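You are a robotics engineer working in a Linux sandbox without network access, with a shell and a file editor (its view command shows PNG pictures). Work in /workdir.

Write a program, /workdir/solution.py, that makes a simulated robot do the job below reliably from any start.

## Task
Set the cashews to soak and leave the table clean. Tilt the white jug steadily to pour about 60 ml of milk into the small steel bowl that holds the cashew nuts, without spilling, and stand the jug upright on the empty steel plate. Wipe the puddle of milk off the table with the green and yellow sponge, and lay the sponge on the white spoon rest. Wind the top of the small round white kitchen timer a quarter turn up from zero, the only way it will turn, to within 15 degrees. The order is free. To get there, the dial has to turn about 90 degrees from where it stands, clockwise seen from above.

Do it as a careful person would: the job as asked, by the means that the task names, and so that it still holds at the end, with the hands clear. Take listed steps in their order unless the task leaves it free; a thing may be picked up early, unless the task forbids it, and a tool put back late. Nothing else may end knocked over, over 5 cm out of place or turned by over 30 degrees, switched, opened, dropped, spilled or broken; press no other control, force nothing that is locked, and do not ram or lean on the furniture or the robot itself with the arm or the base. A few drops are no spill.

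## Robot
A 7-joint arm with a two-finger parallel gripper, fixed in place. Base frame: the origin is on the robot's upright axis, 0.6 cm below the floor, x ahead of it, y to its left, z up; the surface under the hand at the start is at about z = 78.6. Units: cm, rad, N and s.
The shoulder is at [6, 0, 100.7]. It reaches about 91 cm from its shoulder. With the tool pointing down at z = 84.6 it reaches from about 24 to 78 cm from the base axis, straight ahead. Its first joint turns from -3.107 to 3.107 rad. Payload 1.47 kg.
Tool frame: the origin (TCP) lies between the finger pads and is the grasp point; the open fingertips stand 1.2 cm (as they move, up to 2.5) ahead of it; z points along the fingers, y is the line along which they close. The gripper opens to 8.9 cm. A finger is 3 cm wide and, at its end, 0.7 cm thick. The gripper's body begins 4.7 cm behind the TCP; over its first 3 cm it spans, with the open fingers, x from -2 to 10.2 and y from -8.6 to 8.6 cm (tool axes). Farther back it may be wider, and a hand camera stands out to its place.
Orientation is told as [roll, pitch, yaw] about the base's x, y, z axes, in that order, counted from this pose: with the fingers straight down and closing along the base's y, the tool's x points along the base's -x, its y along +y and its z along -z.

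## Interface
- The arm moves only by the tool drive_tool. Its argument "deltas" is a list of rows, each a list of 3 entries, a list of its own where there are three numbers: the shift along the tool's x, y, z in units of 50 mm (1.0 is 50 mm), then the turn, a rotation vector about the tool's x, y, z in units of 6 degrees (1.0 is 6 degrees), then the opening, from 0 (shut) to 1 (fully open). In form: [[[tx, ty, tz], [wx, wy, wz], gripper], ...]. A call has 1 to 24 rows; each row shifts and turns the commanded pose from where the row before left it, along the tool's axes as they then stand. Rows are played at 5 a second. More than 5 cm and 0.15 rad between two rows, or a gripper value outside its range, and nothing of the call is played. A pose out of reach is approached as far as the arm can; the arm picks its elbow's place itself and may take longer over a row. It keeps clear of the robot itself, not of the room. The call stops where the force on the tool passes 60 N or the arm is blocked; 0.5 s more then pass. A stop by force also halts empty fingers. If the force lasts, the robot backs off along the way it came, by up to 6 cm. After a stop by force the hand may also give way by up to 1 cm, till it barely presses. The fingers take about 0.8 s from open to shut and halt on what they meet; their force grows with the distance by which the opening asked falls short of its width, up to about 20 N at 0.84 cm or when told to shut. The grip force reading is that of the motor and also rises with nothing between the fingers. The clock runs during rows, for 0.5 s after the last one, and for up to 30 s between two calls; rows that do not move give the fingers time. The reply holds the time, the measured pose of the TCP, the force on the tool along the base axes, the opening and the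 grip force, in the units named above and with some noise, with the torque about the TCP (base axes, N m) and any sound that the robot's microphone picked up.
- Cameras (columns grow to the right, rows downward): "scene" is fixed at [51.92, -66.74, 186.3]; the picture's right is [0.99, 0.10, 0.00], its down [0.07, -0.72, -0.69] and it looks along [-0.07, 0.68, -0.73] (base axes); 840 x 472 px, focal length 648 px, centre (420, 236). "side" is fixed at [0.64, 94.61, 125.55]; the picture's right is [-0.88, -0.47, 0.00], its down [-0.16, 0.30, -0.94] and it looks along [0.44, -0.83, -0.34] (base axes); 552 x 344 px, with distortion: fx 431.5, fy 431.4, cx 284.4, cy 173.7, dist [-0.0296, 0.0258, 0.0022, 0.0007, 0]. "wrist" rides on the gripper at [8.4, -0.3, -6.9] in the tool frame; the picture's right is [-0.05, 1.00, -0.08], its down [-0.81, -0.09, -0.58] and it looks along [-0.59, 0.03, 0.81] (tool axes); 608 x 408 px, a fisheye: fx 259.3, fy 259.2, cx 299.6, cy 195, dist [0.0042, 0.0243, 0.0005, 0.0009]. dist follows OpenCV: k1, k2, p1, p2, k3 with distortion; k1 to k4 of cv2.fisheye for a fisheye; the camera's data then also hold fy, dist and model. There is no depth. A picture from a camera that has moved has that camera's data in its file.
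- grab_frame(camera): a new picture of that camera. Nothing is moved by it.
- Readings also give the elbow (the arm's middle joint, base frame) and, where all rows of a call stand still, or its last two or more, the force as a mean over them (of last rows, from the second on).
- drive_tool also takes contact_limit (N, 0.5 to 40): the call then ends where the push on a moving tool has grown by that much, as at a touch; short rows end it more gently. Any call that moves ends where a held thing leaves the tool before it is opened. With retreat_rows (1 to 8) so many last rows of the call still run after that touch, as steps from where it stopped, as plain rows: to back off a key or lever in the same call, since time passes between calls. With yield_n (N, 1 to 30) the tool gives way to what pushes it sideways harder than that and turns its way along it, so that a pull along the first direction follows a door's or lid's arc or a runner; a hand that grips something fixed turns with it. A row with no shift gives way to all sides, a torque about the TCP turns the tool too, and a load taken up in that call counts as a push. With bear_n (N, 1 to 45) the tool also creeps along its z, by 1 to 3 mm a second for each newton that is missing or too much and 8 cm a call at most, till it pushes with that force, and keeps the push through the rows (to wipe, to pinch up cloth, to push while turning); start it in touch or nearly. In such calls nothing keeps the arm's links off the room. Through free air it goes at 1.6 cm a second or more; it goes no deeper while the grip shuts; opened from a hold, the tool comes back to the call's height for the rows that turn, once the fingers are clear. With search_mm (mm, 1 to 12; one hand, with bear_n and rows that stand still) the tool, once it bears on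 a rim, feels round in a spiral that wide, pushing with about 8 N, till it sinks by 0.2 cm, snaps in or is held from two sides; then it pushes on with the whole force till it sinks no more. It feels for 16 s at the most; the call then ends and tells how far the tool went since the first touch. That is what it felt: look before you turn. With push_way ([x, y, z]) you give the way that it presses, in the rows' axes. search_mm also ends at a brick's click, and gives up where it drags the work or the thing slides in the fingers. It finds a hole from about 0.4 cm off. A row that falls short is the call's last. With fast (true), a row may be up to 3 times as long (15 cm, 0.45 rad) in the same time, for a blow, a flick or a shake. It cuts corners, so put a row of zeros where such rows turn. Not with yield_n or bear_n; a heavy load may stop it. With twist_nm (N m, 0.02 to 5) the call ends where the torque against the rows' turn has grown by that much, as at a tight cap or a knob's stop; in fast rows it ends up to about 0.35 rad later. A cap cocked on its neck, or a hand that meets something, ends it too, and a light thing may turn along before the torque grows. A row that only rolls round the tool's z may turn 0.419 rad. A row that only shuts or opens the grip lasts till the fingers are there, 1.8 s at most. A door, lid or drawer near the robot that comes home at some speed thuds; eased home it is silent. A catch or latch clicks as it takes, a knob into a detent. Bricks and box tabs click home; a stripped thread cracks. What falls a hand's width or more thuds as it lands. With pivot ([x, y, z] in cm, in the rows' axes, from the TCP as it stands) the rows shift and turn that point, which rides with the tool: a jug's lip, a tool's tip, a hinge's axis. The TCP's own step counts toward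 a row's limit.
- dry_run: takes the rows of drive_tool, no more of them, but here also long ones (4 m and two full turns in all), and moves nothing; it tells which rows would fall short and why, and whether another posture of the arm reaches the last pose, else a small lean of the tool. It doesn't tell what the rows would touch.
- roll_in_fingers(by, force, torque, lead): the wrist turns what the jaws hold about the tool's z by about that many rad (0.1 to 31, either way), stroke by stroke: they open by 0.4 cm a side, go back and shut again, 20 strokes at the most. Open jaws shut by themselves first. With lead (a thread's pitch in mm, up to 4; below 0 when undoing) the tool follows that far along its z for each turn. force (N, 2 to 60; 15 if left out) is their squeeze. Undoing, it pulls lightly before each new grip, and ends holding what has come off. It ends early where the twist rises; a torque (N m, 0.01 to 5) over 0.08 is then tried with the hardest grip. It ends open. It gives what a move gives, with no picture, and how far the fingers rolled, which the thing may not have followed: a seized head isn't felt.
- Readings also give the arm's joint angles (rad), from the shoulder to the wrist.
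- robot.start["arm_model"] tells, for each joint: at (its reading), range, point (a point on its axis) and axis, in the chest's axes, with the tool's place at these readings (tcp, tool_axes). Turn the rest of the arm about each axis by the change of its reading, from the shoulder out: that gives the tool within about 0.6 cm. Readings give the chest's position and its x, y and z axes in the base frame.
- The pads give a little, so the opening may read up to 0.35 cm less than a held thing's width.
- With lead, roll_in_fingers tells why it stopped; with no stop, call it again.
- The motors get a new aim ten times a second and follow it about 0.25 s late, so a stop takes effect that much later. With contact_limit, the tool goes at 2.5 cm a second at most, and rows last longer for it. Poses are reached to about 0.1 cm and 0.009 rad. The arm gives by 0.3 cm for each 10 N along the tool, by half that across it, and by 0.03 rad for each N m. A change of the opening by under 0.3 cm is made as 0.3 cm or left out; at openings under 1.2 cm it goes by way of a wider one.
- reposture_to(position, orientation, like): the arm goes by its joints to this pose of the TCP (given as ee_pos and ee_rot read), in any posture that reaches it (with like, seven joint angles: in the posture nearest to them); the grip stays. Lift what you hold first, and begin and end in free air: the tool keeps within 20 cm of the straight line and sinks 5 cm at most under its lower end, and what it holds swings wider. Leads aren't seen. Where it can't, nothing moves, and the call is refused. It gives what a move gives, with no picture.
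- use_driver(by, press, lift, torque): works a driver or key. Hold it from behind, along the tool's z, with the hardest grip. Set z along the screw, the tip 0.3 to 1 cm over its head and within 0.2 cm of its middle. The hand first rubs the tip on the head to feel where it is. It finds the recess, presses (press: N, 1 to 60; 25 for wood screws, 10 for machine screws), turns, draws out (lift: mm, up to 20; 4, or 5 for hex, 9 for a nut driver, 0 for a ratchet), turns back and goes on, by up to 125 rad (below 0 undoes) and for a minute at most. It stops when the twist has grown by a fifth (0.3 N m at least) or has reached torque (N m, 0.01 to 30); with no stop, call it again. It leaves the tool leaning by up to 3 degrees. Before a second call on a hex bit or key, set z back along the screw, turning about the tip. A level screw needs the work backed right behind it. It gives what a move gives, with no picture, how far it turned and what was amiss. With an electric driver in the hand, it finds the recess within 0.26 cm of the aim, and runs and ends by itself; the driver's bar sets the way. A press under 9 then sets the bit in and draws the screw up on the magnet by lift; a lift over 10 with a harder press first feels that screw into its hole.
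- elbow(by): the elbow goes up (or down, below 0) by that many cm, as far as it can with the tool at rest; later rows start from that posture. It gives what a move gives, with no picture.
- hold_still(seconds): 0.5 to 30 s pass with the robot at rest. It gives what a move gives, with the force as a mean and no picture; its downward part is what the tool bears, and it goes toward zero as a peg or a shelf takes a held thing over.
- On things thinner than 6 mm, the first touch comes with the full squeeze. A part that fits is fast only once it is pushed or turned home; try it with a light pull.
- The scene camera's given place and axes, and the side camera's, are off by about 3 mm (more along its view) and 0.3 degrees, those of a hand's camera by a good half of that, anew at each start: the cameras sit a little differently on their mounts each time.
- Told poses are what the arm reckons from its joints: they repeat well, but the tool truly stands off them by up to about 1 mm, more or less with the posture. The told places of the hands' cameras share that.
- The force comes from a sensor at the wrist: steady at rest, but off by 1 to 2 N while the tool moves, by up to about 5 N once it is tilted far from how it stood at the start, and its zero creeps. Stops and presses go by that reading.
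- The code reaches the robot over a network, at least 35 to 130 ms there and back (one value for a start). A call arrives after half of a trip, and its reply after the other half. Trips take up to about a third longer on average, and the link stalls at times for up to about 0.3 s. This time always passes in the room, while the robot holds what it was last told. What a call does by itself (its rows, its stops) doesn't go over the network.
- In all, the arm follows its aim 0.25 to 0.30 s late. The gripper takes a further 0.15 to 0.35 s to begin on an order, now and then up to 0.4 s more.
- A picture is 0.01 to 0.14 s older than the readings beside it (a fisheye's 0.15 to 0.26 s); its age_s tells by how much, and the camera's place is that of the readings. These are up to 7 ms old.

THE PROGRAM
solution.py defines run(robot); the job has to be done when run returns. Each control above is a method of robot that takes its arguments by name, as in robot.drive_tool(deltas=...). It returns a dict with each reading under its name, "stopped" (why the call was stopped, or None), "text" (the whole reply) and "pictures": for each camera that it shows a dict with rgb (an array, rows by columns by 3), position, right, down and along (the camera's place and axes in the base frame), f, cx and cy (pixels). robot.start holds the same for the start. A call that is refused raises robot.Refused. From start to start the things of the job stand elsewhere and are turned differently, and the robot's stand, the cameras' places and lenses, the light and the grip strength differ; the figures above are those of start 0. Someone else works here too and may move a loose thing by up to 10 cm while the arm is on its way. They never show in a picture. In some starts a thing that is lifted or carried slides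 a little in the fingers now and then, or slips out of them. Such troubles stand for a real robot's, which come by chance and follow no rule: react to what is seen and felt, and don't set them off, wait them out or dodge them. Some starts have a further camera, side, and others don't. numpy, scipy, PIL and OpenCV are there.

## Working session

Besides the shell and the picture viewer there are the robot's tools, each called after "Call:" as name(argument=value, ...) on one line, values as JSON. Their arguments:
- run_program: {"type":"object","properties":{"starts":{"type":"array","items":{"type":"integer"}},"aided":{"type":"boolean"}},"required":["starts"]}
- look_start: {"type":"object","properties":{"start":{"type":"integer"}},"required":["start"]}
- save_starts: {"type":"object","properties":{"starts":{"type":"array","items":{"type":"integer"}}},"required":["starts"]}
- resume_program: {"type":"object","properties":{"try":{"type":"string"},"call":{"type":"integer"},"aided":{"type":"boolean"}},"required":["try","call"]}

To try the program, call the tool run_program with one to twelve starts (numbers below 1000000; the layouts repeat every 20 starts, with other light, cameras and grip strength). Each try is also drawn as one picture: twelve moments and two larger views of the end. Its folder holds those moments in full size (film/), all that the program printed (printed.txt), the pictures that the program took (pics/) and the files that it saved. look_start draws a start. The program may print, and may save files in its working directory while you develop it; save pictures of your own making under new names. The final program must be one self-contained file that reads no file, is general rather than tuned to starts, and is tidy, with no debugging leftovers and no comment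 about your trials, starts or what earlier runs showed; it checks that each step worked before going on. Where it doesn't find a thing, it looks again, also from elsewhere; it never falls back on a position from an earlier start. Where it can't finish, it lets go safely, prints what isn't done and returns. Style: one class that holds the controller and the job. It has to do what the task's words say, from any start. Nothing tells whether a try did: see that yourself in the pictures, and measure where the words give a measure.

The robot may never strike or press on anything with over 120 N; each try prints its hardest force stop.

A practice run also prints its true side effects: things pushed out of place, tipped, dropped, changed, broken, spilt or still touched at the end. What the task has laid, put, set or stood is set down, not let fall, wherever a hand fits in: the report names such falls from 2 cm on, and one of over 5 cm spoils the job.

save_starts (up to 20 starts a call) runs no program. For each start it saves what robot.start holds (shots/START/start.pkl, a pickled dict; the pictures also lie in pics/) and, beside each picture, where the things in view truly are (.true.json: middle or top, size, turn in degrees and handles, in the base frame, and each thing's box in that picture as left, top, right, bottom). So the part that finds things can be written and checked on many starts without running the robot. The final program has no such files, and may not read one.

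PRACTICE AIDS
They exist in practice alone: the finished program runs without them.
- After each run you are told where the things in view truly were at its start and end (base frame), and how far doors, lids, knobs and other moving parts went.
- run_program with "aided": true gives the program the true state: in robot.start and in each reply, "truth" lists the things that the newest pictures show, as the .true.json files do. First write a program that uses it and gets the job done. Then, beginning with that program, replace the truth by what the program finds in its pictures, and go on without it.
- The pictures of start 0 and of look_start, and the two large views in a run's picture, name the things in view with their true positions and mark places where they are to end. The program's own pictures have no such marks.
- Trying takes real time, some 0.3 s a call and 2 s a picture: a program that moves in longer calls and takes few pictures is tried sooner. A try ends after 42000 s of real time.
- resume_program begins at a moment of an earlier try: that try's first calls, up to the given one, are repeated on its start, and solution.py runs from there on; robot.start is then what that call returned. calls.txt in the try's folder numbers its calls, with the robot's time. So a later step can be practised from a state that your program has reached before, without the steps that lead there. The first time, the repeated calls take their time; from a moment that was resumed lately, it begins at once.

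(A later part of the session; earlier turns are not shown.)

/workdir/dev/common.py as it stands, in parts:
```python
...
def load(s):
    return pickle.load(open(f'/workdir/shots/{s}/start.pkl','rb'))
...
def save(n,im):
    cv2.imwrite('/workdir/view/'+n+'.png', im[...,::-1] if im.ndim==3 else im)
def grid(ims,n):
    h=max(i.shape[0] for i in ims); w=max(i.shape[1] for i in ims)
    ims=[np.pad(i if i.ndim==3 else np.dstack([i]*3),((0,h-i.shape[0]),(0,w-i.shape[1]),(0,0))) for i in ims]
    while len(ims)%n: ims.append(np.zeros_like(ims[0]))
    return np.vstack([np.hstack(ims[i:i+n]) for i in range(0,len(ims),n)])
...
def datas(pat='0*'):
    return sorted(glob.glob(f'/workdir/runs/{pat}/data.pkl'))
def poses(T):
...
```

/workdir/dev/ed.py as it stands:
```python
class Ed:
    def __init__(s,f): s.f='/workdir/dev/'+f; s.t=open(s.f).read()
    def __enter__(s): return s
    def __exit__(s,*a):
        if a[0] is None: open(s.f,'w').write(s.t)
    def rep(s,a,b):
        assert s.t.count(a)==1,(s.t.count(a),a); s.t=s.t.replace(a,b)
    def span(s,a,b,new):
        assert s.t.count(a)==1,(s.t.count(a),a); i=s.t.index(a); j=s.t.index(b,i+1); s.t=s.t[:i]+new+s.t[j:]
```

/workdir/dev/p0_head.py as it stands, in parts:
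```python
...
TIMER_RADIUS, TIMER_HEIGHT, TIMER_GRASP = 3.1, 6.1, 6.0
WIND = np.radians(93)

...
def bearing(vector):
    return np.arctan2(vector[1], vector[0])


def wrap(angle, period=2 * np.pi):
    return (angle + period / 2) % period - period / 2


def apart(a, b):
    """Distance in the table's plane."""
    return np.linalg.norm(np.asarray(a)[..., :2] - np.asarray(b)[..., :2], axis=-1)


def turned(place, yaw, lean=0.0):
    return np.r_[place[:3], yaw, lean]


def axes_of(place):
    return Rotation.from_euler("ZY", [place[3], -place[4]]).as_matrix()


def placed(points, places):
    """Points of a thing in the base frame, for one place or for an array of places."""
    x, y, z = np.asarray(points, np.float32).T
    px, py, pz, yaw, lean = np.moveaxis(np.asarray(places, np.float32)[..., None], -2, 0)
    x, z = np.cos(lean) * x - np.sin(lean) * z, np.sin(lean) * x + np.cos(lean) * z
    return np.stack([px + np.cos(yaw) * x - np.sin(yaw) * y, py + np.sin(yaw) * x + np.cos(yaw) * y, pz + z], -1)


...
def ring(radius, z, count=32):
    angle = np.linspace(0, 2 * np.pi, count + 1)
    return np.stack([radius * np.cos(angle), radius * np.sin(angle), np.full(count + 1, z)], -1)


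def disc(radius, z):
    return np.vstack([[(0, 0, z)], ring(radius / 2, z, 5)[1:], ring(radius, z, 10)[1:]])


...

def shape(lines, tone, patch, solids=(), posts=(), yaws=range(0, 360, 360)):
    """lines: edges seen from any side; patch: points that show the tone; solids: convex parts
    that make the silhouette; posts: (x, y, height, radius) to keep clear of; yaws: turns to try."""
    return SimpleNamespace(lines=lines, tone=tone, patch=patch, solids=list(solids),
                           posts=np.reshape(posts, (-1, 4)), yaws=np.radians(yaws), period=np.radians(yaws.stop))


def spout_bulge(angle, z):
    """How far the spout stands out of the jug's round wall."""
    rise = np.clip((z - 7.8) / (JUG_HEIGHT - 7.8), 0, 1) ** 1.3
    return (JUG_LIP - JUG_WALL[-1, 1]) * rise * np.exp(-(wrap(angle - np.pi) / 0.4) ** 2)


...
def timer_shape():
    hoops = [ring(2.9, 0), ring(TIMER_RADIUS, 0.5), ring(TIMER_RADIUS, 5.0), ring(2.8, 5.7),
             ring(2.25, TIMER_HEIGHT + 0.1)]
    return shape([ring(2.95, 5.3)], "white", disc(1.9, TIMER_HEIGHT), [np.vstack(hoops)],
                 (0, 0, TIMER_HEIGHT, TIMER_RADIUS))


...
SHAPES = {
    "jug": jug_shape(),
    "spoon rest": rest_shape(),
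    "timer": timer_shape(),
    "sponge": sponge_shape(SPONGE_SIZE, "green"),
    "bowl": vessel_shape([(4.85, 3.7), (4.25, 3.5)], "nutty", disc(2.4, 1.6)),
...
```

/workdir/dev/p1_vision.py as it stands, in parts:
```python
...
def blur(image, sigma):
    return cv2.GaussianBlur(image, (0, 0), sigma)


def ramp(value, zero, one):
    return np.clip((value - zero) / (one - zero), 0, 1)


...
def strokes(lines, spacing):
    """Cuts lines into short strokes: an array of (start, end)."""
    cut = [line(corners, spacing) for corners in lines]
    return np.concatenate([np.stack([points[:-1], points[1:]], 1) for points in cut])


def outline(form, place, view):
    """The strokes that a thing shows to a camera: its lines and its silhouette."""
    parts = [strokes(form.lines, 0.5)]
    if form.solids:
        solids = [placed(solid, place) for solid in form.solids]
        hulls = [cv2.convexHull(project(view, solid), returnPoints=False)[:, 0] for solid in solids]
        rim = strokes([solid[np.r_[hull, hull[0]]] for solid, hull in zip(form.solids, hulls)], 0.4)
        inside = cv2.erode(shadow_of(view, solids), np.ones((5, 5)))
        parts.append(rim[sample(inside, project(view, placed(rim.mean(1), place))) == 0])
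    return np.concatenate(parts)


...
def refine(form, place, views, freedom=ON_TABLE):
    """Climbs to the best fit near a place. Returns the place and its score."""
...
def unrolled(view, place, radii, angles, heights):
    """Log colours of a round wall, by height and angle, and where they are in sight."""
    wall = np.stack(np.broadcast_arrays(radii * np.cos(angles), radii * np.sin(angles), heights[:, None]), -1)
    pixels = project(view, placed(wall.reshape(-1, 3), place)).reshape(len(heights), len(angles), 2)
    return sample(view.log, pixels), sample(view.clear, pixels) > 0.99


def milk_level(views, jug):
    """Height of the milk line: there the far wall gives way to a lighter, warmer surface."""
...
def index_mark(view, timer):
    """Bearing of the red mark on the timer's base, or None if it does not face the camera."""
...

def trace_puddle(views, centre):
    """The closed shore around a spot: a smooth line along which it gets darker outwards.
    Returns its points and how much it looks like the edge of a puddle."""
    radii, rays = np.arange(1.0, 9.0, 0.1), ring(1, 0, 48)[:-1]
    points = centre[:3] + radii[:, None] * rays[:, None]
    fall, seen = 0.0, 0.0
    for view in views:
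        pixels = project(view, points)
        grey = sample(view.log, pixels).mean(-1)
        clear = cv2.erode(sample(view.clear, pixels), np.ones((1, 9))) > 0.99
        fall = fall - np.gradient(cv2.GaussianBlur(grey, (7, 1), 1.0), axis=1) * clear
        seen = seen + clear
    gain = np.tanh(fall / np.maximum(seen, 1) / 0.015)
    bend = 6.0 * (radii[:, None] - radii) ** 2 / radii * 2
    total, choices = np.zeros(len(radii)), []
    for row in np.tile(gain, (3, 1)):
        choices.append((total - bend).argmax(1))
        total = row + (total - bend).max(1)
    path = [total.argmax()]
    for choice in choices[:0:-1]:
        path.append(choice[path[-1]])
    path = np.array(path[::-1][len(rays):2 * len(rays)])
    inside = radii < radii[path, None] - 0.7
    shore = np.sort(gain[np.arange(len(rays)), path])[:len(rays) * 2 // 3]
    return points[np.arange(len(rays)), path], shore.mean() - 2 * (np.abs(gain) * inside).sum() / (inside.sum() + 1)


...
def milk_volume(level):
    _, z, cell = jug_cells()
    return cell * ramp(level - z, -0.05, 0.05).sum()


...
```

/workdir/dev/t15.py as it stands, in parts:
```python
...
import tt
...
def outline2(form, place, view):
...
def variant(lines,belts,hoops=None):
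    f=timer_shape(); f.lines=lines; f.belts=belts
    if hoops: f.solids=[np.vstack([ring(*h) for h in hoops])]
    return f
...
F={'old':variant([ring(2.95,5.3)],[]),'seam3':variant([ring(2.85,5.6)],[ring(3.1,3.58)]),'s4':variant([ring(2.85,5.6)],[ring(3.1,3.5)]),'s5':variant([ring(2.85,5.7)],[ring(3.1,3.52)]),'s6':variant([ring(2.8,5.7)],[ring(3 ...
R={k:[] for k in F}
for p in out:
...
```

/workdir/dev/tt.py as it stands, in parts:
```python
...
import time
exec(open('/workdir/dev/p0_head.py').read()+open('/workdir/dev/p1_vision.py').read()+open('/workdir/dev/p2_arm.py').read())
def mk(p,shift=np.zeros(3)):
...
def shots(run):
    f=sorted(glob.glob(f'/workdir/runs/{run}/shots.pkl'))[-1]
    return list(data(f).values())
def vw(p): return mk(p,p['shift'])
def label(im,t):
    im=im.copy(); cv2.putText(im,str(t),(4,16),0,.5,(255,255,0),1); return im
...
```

View /workdir/view/a.png

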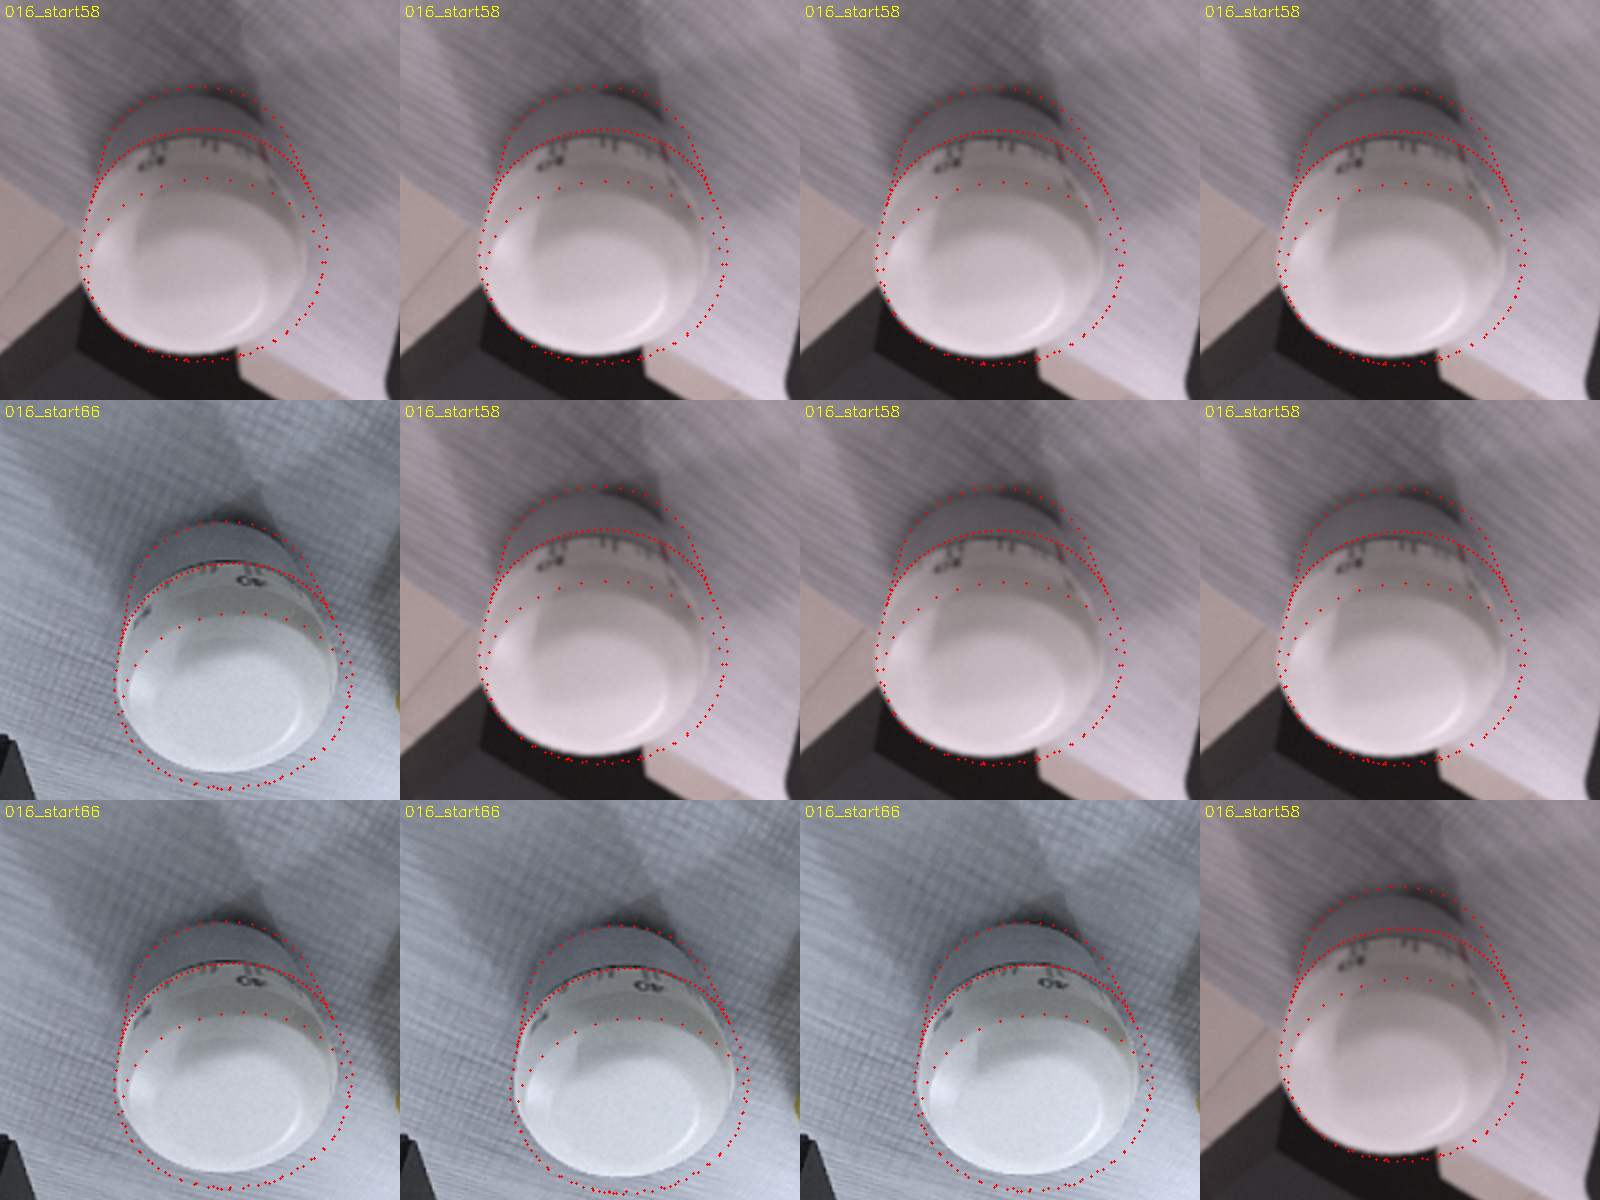

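```bash
cd /workdir/dev; python - <<'E'
from ed import Ed
with Ed('t15.py') as e:
    e.rep("'rb'))[::2]","'rb')); out=[p for p in out if abs(p['table']-p['truth']['kitchen timer']['foot_top_z'][0])<.4]")
    e.span("F={","R={","""H2=[(2.9,0),(3.1,.5),(3.1,5.0),(2.85,5.65),(2.2,6.1),(1.5,6.28)]
F={'old':variant([ring(2.95,5.3)],[]),'seam3':variant([ring(2.85,5.6)],[ring(3.1,3.58)]),'s4':variant([ring(2.85,5.6)],[ring(3.1,3.5)]),'s5':variant([ring(2.85,5.7)],[ring(3.1,3.52)]),'s6':variant([ring(2.8,5.7)],[ring(3.1,3.52)],H2),'s7':variant([ring(2.85,5.7)],[ring(3.1,3.52)],[(2.9,0),(3.1,.5),(3.1,3.6),(3.02,5.0),(2.85,5.65),(2.2,6.1),(1.5,6.28)])}
""")
    e.t=e.t[:e.t.index("print(out[0]")]
E
python t15.py
```

```text
old mean [0.02 0.03 0.52] std [0.088 0.067 0.076] max [0.39 0.2 ] min s [0.32 0.34 0.35 0.36]
seam3 mean [0.02 0.03 0.68] std [0.069 0.066 0.09 ] max [0.35 0.19] min s [0.43 0.43 0.44 0.45]
s4 mean [-0.01  0.03  0.68] std [0.067 0.063 0.09 ] max [0.24 0.19] min s [0.45 0.45 0.45 0.46]
s5 mean [0.01 0.03 0.69] std [0.068 0.065 0.086] max [0.24 0.19] min s [0.48 0.48 0.49 0.5 ]
s6 mean [0.   0.03 0.7 ] std [0.066 0.066 0.086] max [0.24 0.19] min s [0.46 0.47 0.48 0.49]
s7 mean [0.01 0.03 0.66] std [0.068 0.066 0.078] max [0.24 0.19] min s [0.46 0.47 0.47 0.47]
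```

```bash
cd /workdir/dev; python - <<'E'
from ed import Ed
with Ed('p0_head.py') as e:
    e.span("def shape(","def spout_bulge",'''def shape(lines, tone, patch, solids=(), posts=(), yaws=range(0, 360, 360), belts=()):
    """lines: edges seen from any side; patch: points that show the tone; solids: convex parts
    that make the silhouette; posts: (x, y, height, radius) to keep clear of; yaws: turns to try;
    belts: lines round an upright wall, of which only the near side is seen."""
    return SimpleNamespace(lines=lines, tone=tone, patch=patch, solids=list(solids), belts=belts,
                           posts=np.reshape(posts, (-1, 4)), yaws=np.radians(yaws), period=np.radians(yaws.stop))


''')
    e.rep('''    return shape([ring(2.95, 5.3)], "white", disc(1.9, TIMER_HEIGHT), [np.vstack(hoops)],
                 (0, 0, TIMER_HEIGHT, TIMER_RADIUS))''','''    return shape([ring(2.85, 5.7)], "white", disc(1.9, TIMER_HEIGHT), [np.vstack(hoops)],
                 (0, 0, TIMER_HEIGHT, TIMER_RADIUS), belts=[ring(TIMER_RADIUS, 3.52)])''')
with Ed('p1_vision.py') as e:
    e.rep('''    if form.solids:
''','''    if form.belts:
        belt = strokes(form.belts, 0.15)
        points = placed(belt.mean(1), place)
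        parts.append(belt[((points - place[:3]) * (view.eye - points))[:, :2].sum(1) > 0])
    if form.solids:
''')
    e.rep('''def trace_puddle(''','''def dial_reading(view, timer, mark):
    """How far the dial has gone past a numeral at the mark. The numerals stand NUMERAL_STEP apart."""
    angles = bearing(view.eye - timer[:3]) + np.radians(np.arange(-48, 49))
    colours, _ = unrolled(view, turned(timer, 0), TIMER_RADIUS, angles, np.arange(4.45, 4.9, 0.05))
    grey = blur(colours.mean(-1), 0.7)
    ink = (cv2.morphologyEx(grey, cv2.MORPH_CLOSE, np.ones((1, 21))) - grey).mean(0)
    readings = np.arange(0, NUMERAL_STEP, 0.01)
    numerals = ramp(np.abs(wrap(angles - mark + readings[:, None], NUMERAL_STEP)), 0.2, 0.04)
    return readings[(numerals @ (ink - np.median(ink))).argmax()]


def trace_puddle(''')
with Ed('p0_head.py') as e:
    e.rep("WIND = np.radians(93)","WIND, NUMERAL_STEP = np.radians(92), np.radians(60)")
E
cat > t16.py <<'E'
from tt import *
out=pickle.load(open('/workdir/view/timer.pkl','rb')); out=[p for p in out if abs(p['table']-p['truth']['kitchen timer']['foot_top_z'][0])<.4]
R=[]
for p in out:
    q=dict(p); q['rgb']=cv2.imdecode(p['rgb'],1); v=vw(q); T=p['truth']
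    pl,s=refine(SHAPES['timer'],p['places']['timer'],[v]); m=index_mark(v,pl); tm=np.radians(T['kitchen timer']['yaw']-90); off=np.degrees(wrap(tm-p['pose'][3]))
    if m is None:
        if abs(off)<36: print('missed',p['run'],p['tag'],off)
        continue
    r=np.degrees(dial_reading(v,pl,m)); R.append((np.degrees(wrap(m-tm)),wrap(r-T['dial']['now'],60),off,T['dial']['now']))
    if abs(R[-1][0])>3 or abs(R[-1][1])>2.5: print(p['run'],p['tag'],np.round(R[-1],1))
R=np.array(R); print(len(R),R.mean(0).round(2),R.std(0).round(2)); print(sorted(set(np.round(R[:,3]))))
E
python t16.py
```

```text
88 [ 0.1   0.54 -1.82 30.05] [ 0.52  0.77 17.27 41.45]
[np.float64(0.0), np.float64(1.0), np.float64(36.0), np.float64(82.0), np.float64(83.0), np.float64(87.0), np.float64(88.0), np.float64(89.0), np.float64(90.0), np.float64(91.0), np.float64(92.0)]
```

```bash
cd /workdir/dev
cat t9.py; cat > t17.py <<'E'
from tt import *
out=[]
for f in sorted(glob.glob('/workdir/runs/017*/shots.pkl')):
    S=pickle.load(open(f,'rb'))
    ks=[p for p in S if 'look_into_jug' in p['by'] and p.get('model')=='fisheye']
    prs=[(a,b) for a,b in zip(ks,ks[1:]) if 'close_in' in a['by'] and 'close_in' not in b['by']]
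    for i,(a,b) in enumerate(prs):
        if i==0 or 'take_jug' not in a['by']: out.append((f.split('/')[-2],i,a,b))
pickle.dump(out,open('/workdir/view/levels.pkl','wb'))
ims=[]
for r,i,a,b in out:
    V=[vw({**p,'rgb':cv2.imdecode(p['rgb'],1)}) for p in (a,b)]; j=b['places']['jug']
    L=[milk_level(v,j) for v in (V,V[:1],V[1:])]; print(r,i,np.round(L,2),round(milk_volume(L[0])),'z',round(j[2]-b['truth']['milk jug']['foot_top_z'][0],2))
    if i: ims+= [label(v.rgb[90:340,175:425],'%s %.2f'%(r[-2:],l)) for v,l in zip(V,L[1:])]
save('a',grid(ims,6))
E
python t17.py
```

```text
from tt import *
src=open('p1_vision.py').read(); i=src.index('def milk_level'); exec(src[i:src.index('def index_mark')].replace('def milk_level','def ev').replace('heights[evidence.argmax()]','heights,evidence'))
ims=[]
for r in ('016_start65','015_start50'):
    S=pickle.load(open(f'/workdir/runs/{r}/shots.pkl','rb'))
    k=[p['tag'] for p in S if p['by'][-2:]==['stand_jug','look'] ][0]; Q=S[k:k+3]; j=Q[-1]['places']['jug']
    for p in Q:
        p['rgb']=cv2.imdecode(p['rgb'],1); v=vw(p); h,e=ev([v],j)
        c=np.int32(project(v,j[:3]+[0,0,10])); im=big(p['rgb'][c[1]-75:c[1]+75,c[0]-85:c[0]+85],2).copy()
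        im=np.uint8(np.clip((im-np.percentile(im,15))*255/(np.percentile(im,99)-np.percentile(im,15)),0,255))
        pl=np.zeros((120,im.shape[1],3),np.uint8); cv2.polylines(pl,[np.int32(np.c_[(h-3.5)*58,70-e*8000])],False,(255,255,0))
        for z in range(4,10): cv2.putText(pl,str(z),(int((z-3.5)*58)-4,115),0,.4,(255,255,255))
        ims.append(np.vstack([im,pl]))
save('a',grid(ims,3))
017_start58 0 [7.34 7.34 7.34] 210 z -0.14
017_start58 1 [5.06 4.98 5.14] 148 z 0.18
017_start61 0 [7.42 7.38 7.42] 212 z -0.1
017_start61 1 [5.3  5.5  5.14] 155 z 0.06
017_start63 0 [7.38 7.38 7.42] 211 z -0.02
017_start63 1 [5.5  5.62 5.46] 162 z -0.02
017_start63 3 [4.74 4.7  4.78] 137 z -0.02
017_start66 0 [7.34 7.34 7.34] 210 z -0.14
017_start66 1 [5.22 5.34 5.02] 153 z -0.06
017_start67 0 [7.34 7.3  7.38] 210 z 0.02
017_start67 1 [4.26 5.26 4.94] 120 z 0.1
017_start68 0 [7.5  7.54 7.46] 214 z -0.28
017_start68 1 [5.26 5.5  5.22] 154 z -0.2
017_start69 0 [7.34 7.34 7.34] 210 z -0.2
017_start70 0 [7.3 7.3 7.3] 209 z -0.12
017_start70 1 [5.18 5.22 5.18] 152 z 0.0
017_start71 0 [7.26 7.3  7.26] 209 z 0.02
017_start71 1 [5.18 5.3  5.1 ] 152 z 0.06
017_start73 0 [7.3  7.3  7.22] 209 z 0.04
017_start73 1 [5.06 5.02 5.1 ] 148 z 0.12
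017_start74 0 [7.3 7.3 7.3] 209 z -0.06
017_start74 1 [5.02 5.02 4.98] 146 z 0.02
017_start75 0 [7.22 7.22 7.22] 208 z -0.12
017_start75 1 [5.02 4.98 5.02] 146 z 0.12
```

View /workdir/view/a.png

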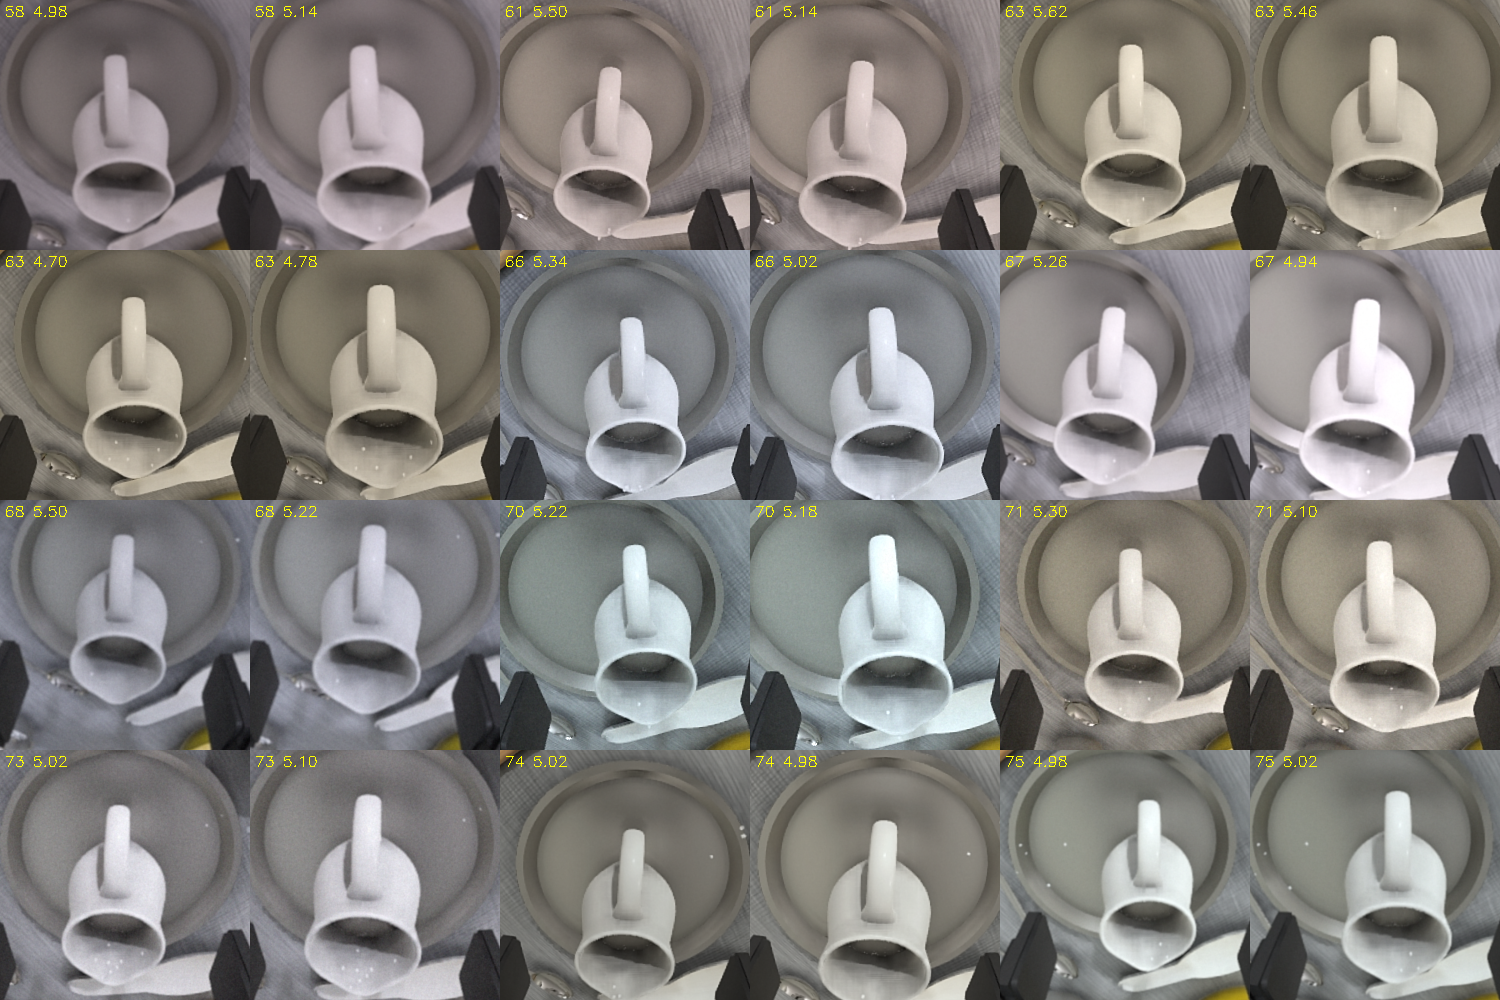

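```bash
cd /workdir/dev; python - <<'E'
from tt import *
o=pickle.load(open('/workdir/view/levels.pkl','rb'))
T=o[1][3]['truth']; print(list(T)); print(T['milk jug']); print(T['cashew bowl'])
for f in datas('00[89]*'):
    D=pickle.load(open(f,'rb')); T=D[-1]['truth']; P=poses(T); j=P['jug']; A=axes_of(np.r_[j,0])
    near=sorted((round(float(apart(t['centre'],j)),0),n,np.round((np.array(t['centre'])-j[:3])@A).tolist()) for n,t in T.items() if n not in('milk jug','cashew','puddle','plantain slice') and t.get('foot_top_z',[0,0])[1]-j[2]>6.5)[:1]
    side=np.sign(wrap(bearing(P['rest'][:2]-[6,0])-bearing(P['plate'][:2]-[6,0])))
    print(f[-11:-9],'jug reach %.0f'%apart(j,(6,0)),'handle-out %.0f'%np.degrees(wrap(j[3]-bearing(j[:2]-[6,0]))),'plate reach %.0f'%apart(P['plate'],(6,0)),'bowl %.0f'%apart(P['bowl'],(6,0)),side,near)
E
cat vol.py; grep -n "mean force" e*.py x*.py | head
```

```text
['milk jug', 'cashew bowl', 'steel serving plate', 'sponge', 'spoon rest', 'dial', 'kitchen timer', 'plantain slice', 'power key', 'yellow bowl', 'down key', 'up key', 'timer key', 'menu key', 'lock key', 'cashew', 'wooden spatula', 'spoon', 'teaspoon', 'coconut bowl']
{'name': 'milk jug', 'centre': [63.0, -23.6, 82.5], 'size': [11.5, 7.5, 10.0], 'yaw': -119.0, 'tilt': 0, 'foot_top_z': [77.5, 87.5], 'handles': [[60.4, -28.3, 83.9]]}
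{'name': 'cashew bowl', 'centre': [33.4, -19.7, 79.2], 'size': [9.6, 9.4, 4.1], 'yaw': -160.0, 'tilt': 0, 'foot_top_z': [77.1, 81.2]}
20 jug reach 57 handle-out -168 plate reach 71 bowl 46 1.0 []
21 jug reach 57 handle-out -81 plate reach 70 bowl 49 1.0 []
22 jug reach 46 handle-out -79 plate reach 65 bowl 50 1.0 []
23 jug reach 48 handle-out -48 plate reach 63 bowl 37 1.0 [(92.0, 'red kadai pan', [-86.0, 32.0, 11.0])]
24 jug reach 57 handle-out 148 plate reach 69 bowl 47 1.0 [(89.0, 'red kadai pan', [74.0, -49.0, 11.0])]
25 jug reach 53 handle-out 156 plate reach 64 bowl 40 1.0 []
26 jug reach 56 handle-out -9 plate reach 70 bowl 39 1.0 []
27 jug reach 52 handle-out 8 plate reach 72 bowl 51 1.0 []
28 jug reach 36 handle-out -36 plate reach 65 bowl 45 1.0 [(80.0, 'red kadai pan', [-58.0, 55.0, 11.0])]
29 jug reach 50 handle-out -150 plate reach 65 bowl 45 1.0 []
30 jug reach 56 handle-out -121 plate reach 72 bowl 43 1.0 []
31 jug reach 50 handle-out 99 plate reach 64 bowl 44 1.0 [(97.0, 'red kadai pan', [89.0, 39.0, 11.0])]
32 jug reach 40 handle-out -68 plate reach 65 bowl 50 1.0 []
33 jug reach 44 handle-out 150 plate reach 66 bowl 54 1.0 []
34 jug reach 54 handle-out 150 plate reach 64 bowl 48 1.0 []
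35 jug reach 43 handle-out 15 plate reach 71 bowl 51 1.0 [(86.0, 'red kadai pan', [6.0, 86.0, 11.0])]
36 jug reach 47 handle-out -93 plate reach 68 bowl 48 1.0 []
37 jug reach 56 handle-out 69 plate reach 71 bowl 46 1.0 []
38 jug reach 55 handle-out -176 plate reach 62 bowl 34 1.0 []
39 jug reach 42 handle-out 145 plate reach 64 bowl 44 1.0 []
import numpy as np
Z=[0,1,2,3,3.6,4.4,5,6,7,8,9,10]; RO=[2.72,3.1,3.42,3.68,3.75,3.68,3.52,3.27,3.05,2.9,2.95,3.08]
def vox(wall=.28,floor=.5,d=.08):
    x,y,z=np.meshgrid(np.arange(-4+d/2,4,d),np.arange(-4+d/2,4,d),np.arange(floor+d/2,10,d),indexing='ij')
    a=np.arctan2(y,x)
    r=np.interp(z,Z,RO)-wall+.82*np.clip((z-7.8)/2.2,0,1)**1.3*np.exp(-(a/.42)**2)
    m=np.hypot(x,y)<r
    return x[m],z[m],d**3
if __name__=='__main__':
    x,z,dv=vox()
    print([(h,round((z<h).sum()*dv)) for h in np.arange(4,9,.5).tolist()])
    for head in (0,.2):
        print([(t,round(((z-10)*np.cos(np.radians(t))-(x-3.75)*np.sin(np.radians(t))<head).sum()*dv)) for t in range(25,85,5)])
e4.py:9:        F=[s.hold(1.5)['mean force'] for i in range(n)]; print(tag,np.mean(F,0).round(3),np.std(F,0).round(3),s.o['torque'],s.o['opening'])
e5.py:11:            o=s.take(robot.drive_tool(deltas=[[[0,amp*(-1)**i,0],[0,0,0],s.g]]+[[[0,0,0],[0,0,0],s.g]]*5)); F.append(o['mean force'])
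x1.py:10:        self.note(self.robot.hold_still(seconds=.5)); F.append((round(self.reply['clock']-t0,1),self.reply['mean force'][2]))
xbase.py:47:        o=s.o; print(tag,'t',o['clock'],'p',o['ee_pos'],'r',o['ee_rot'],'F',o.get('mean force',o['contact_force']),'M',o['torque'],'op',o['opening'],'gf',o['grip_force'])
```

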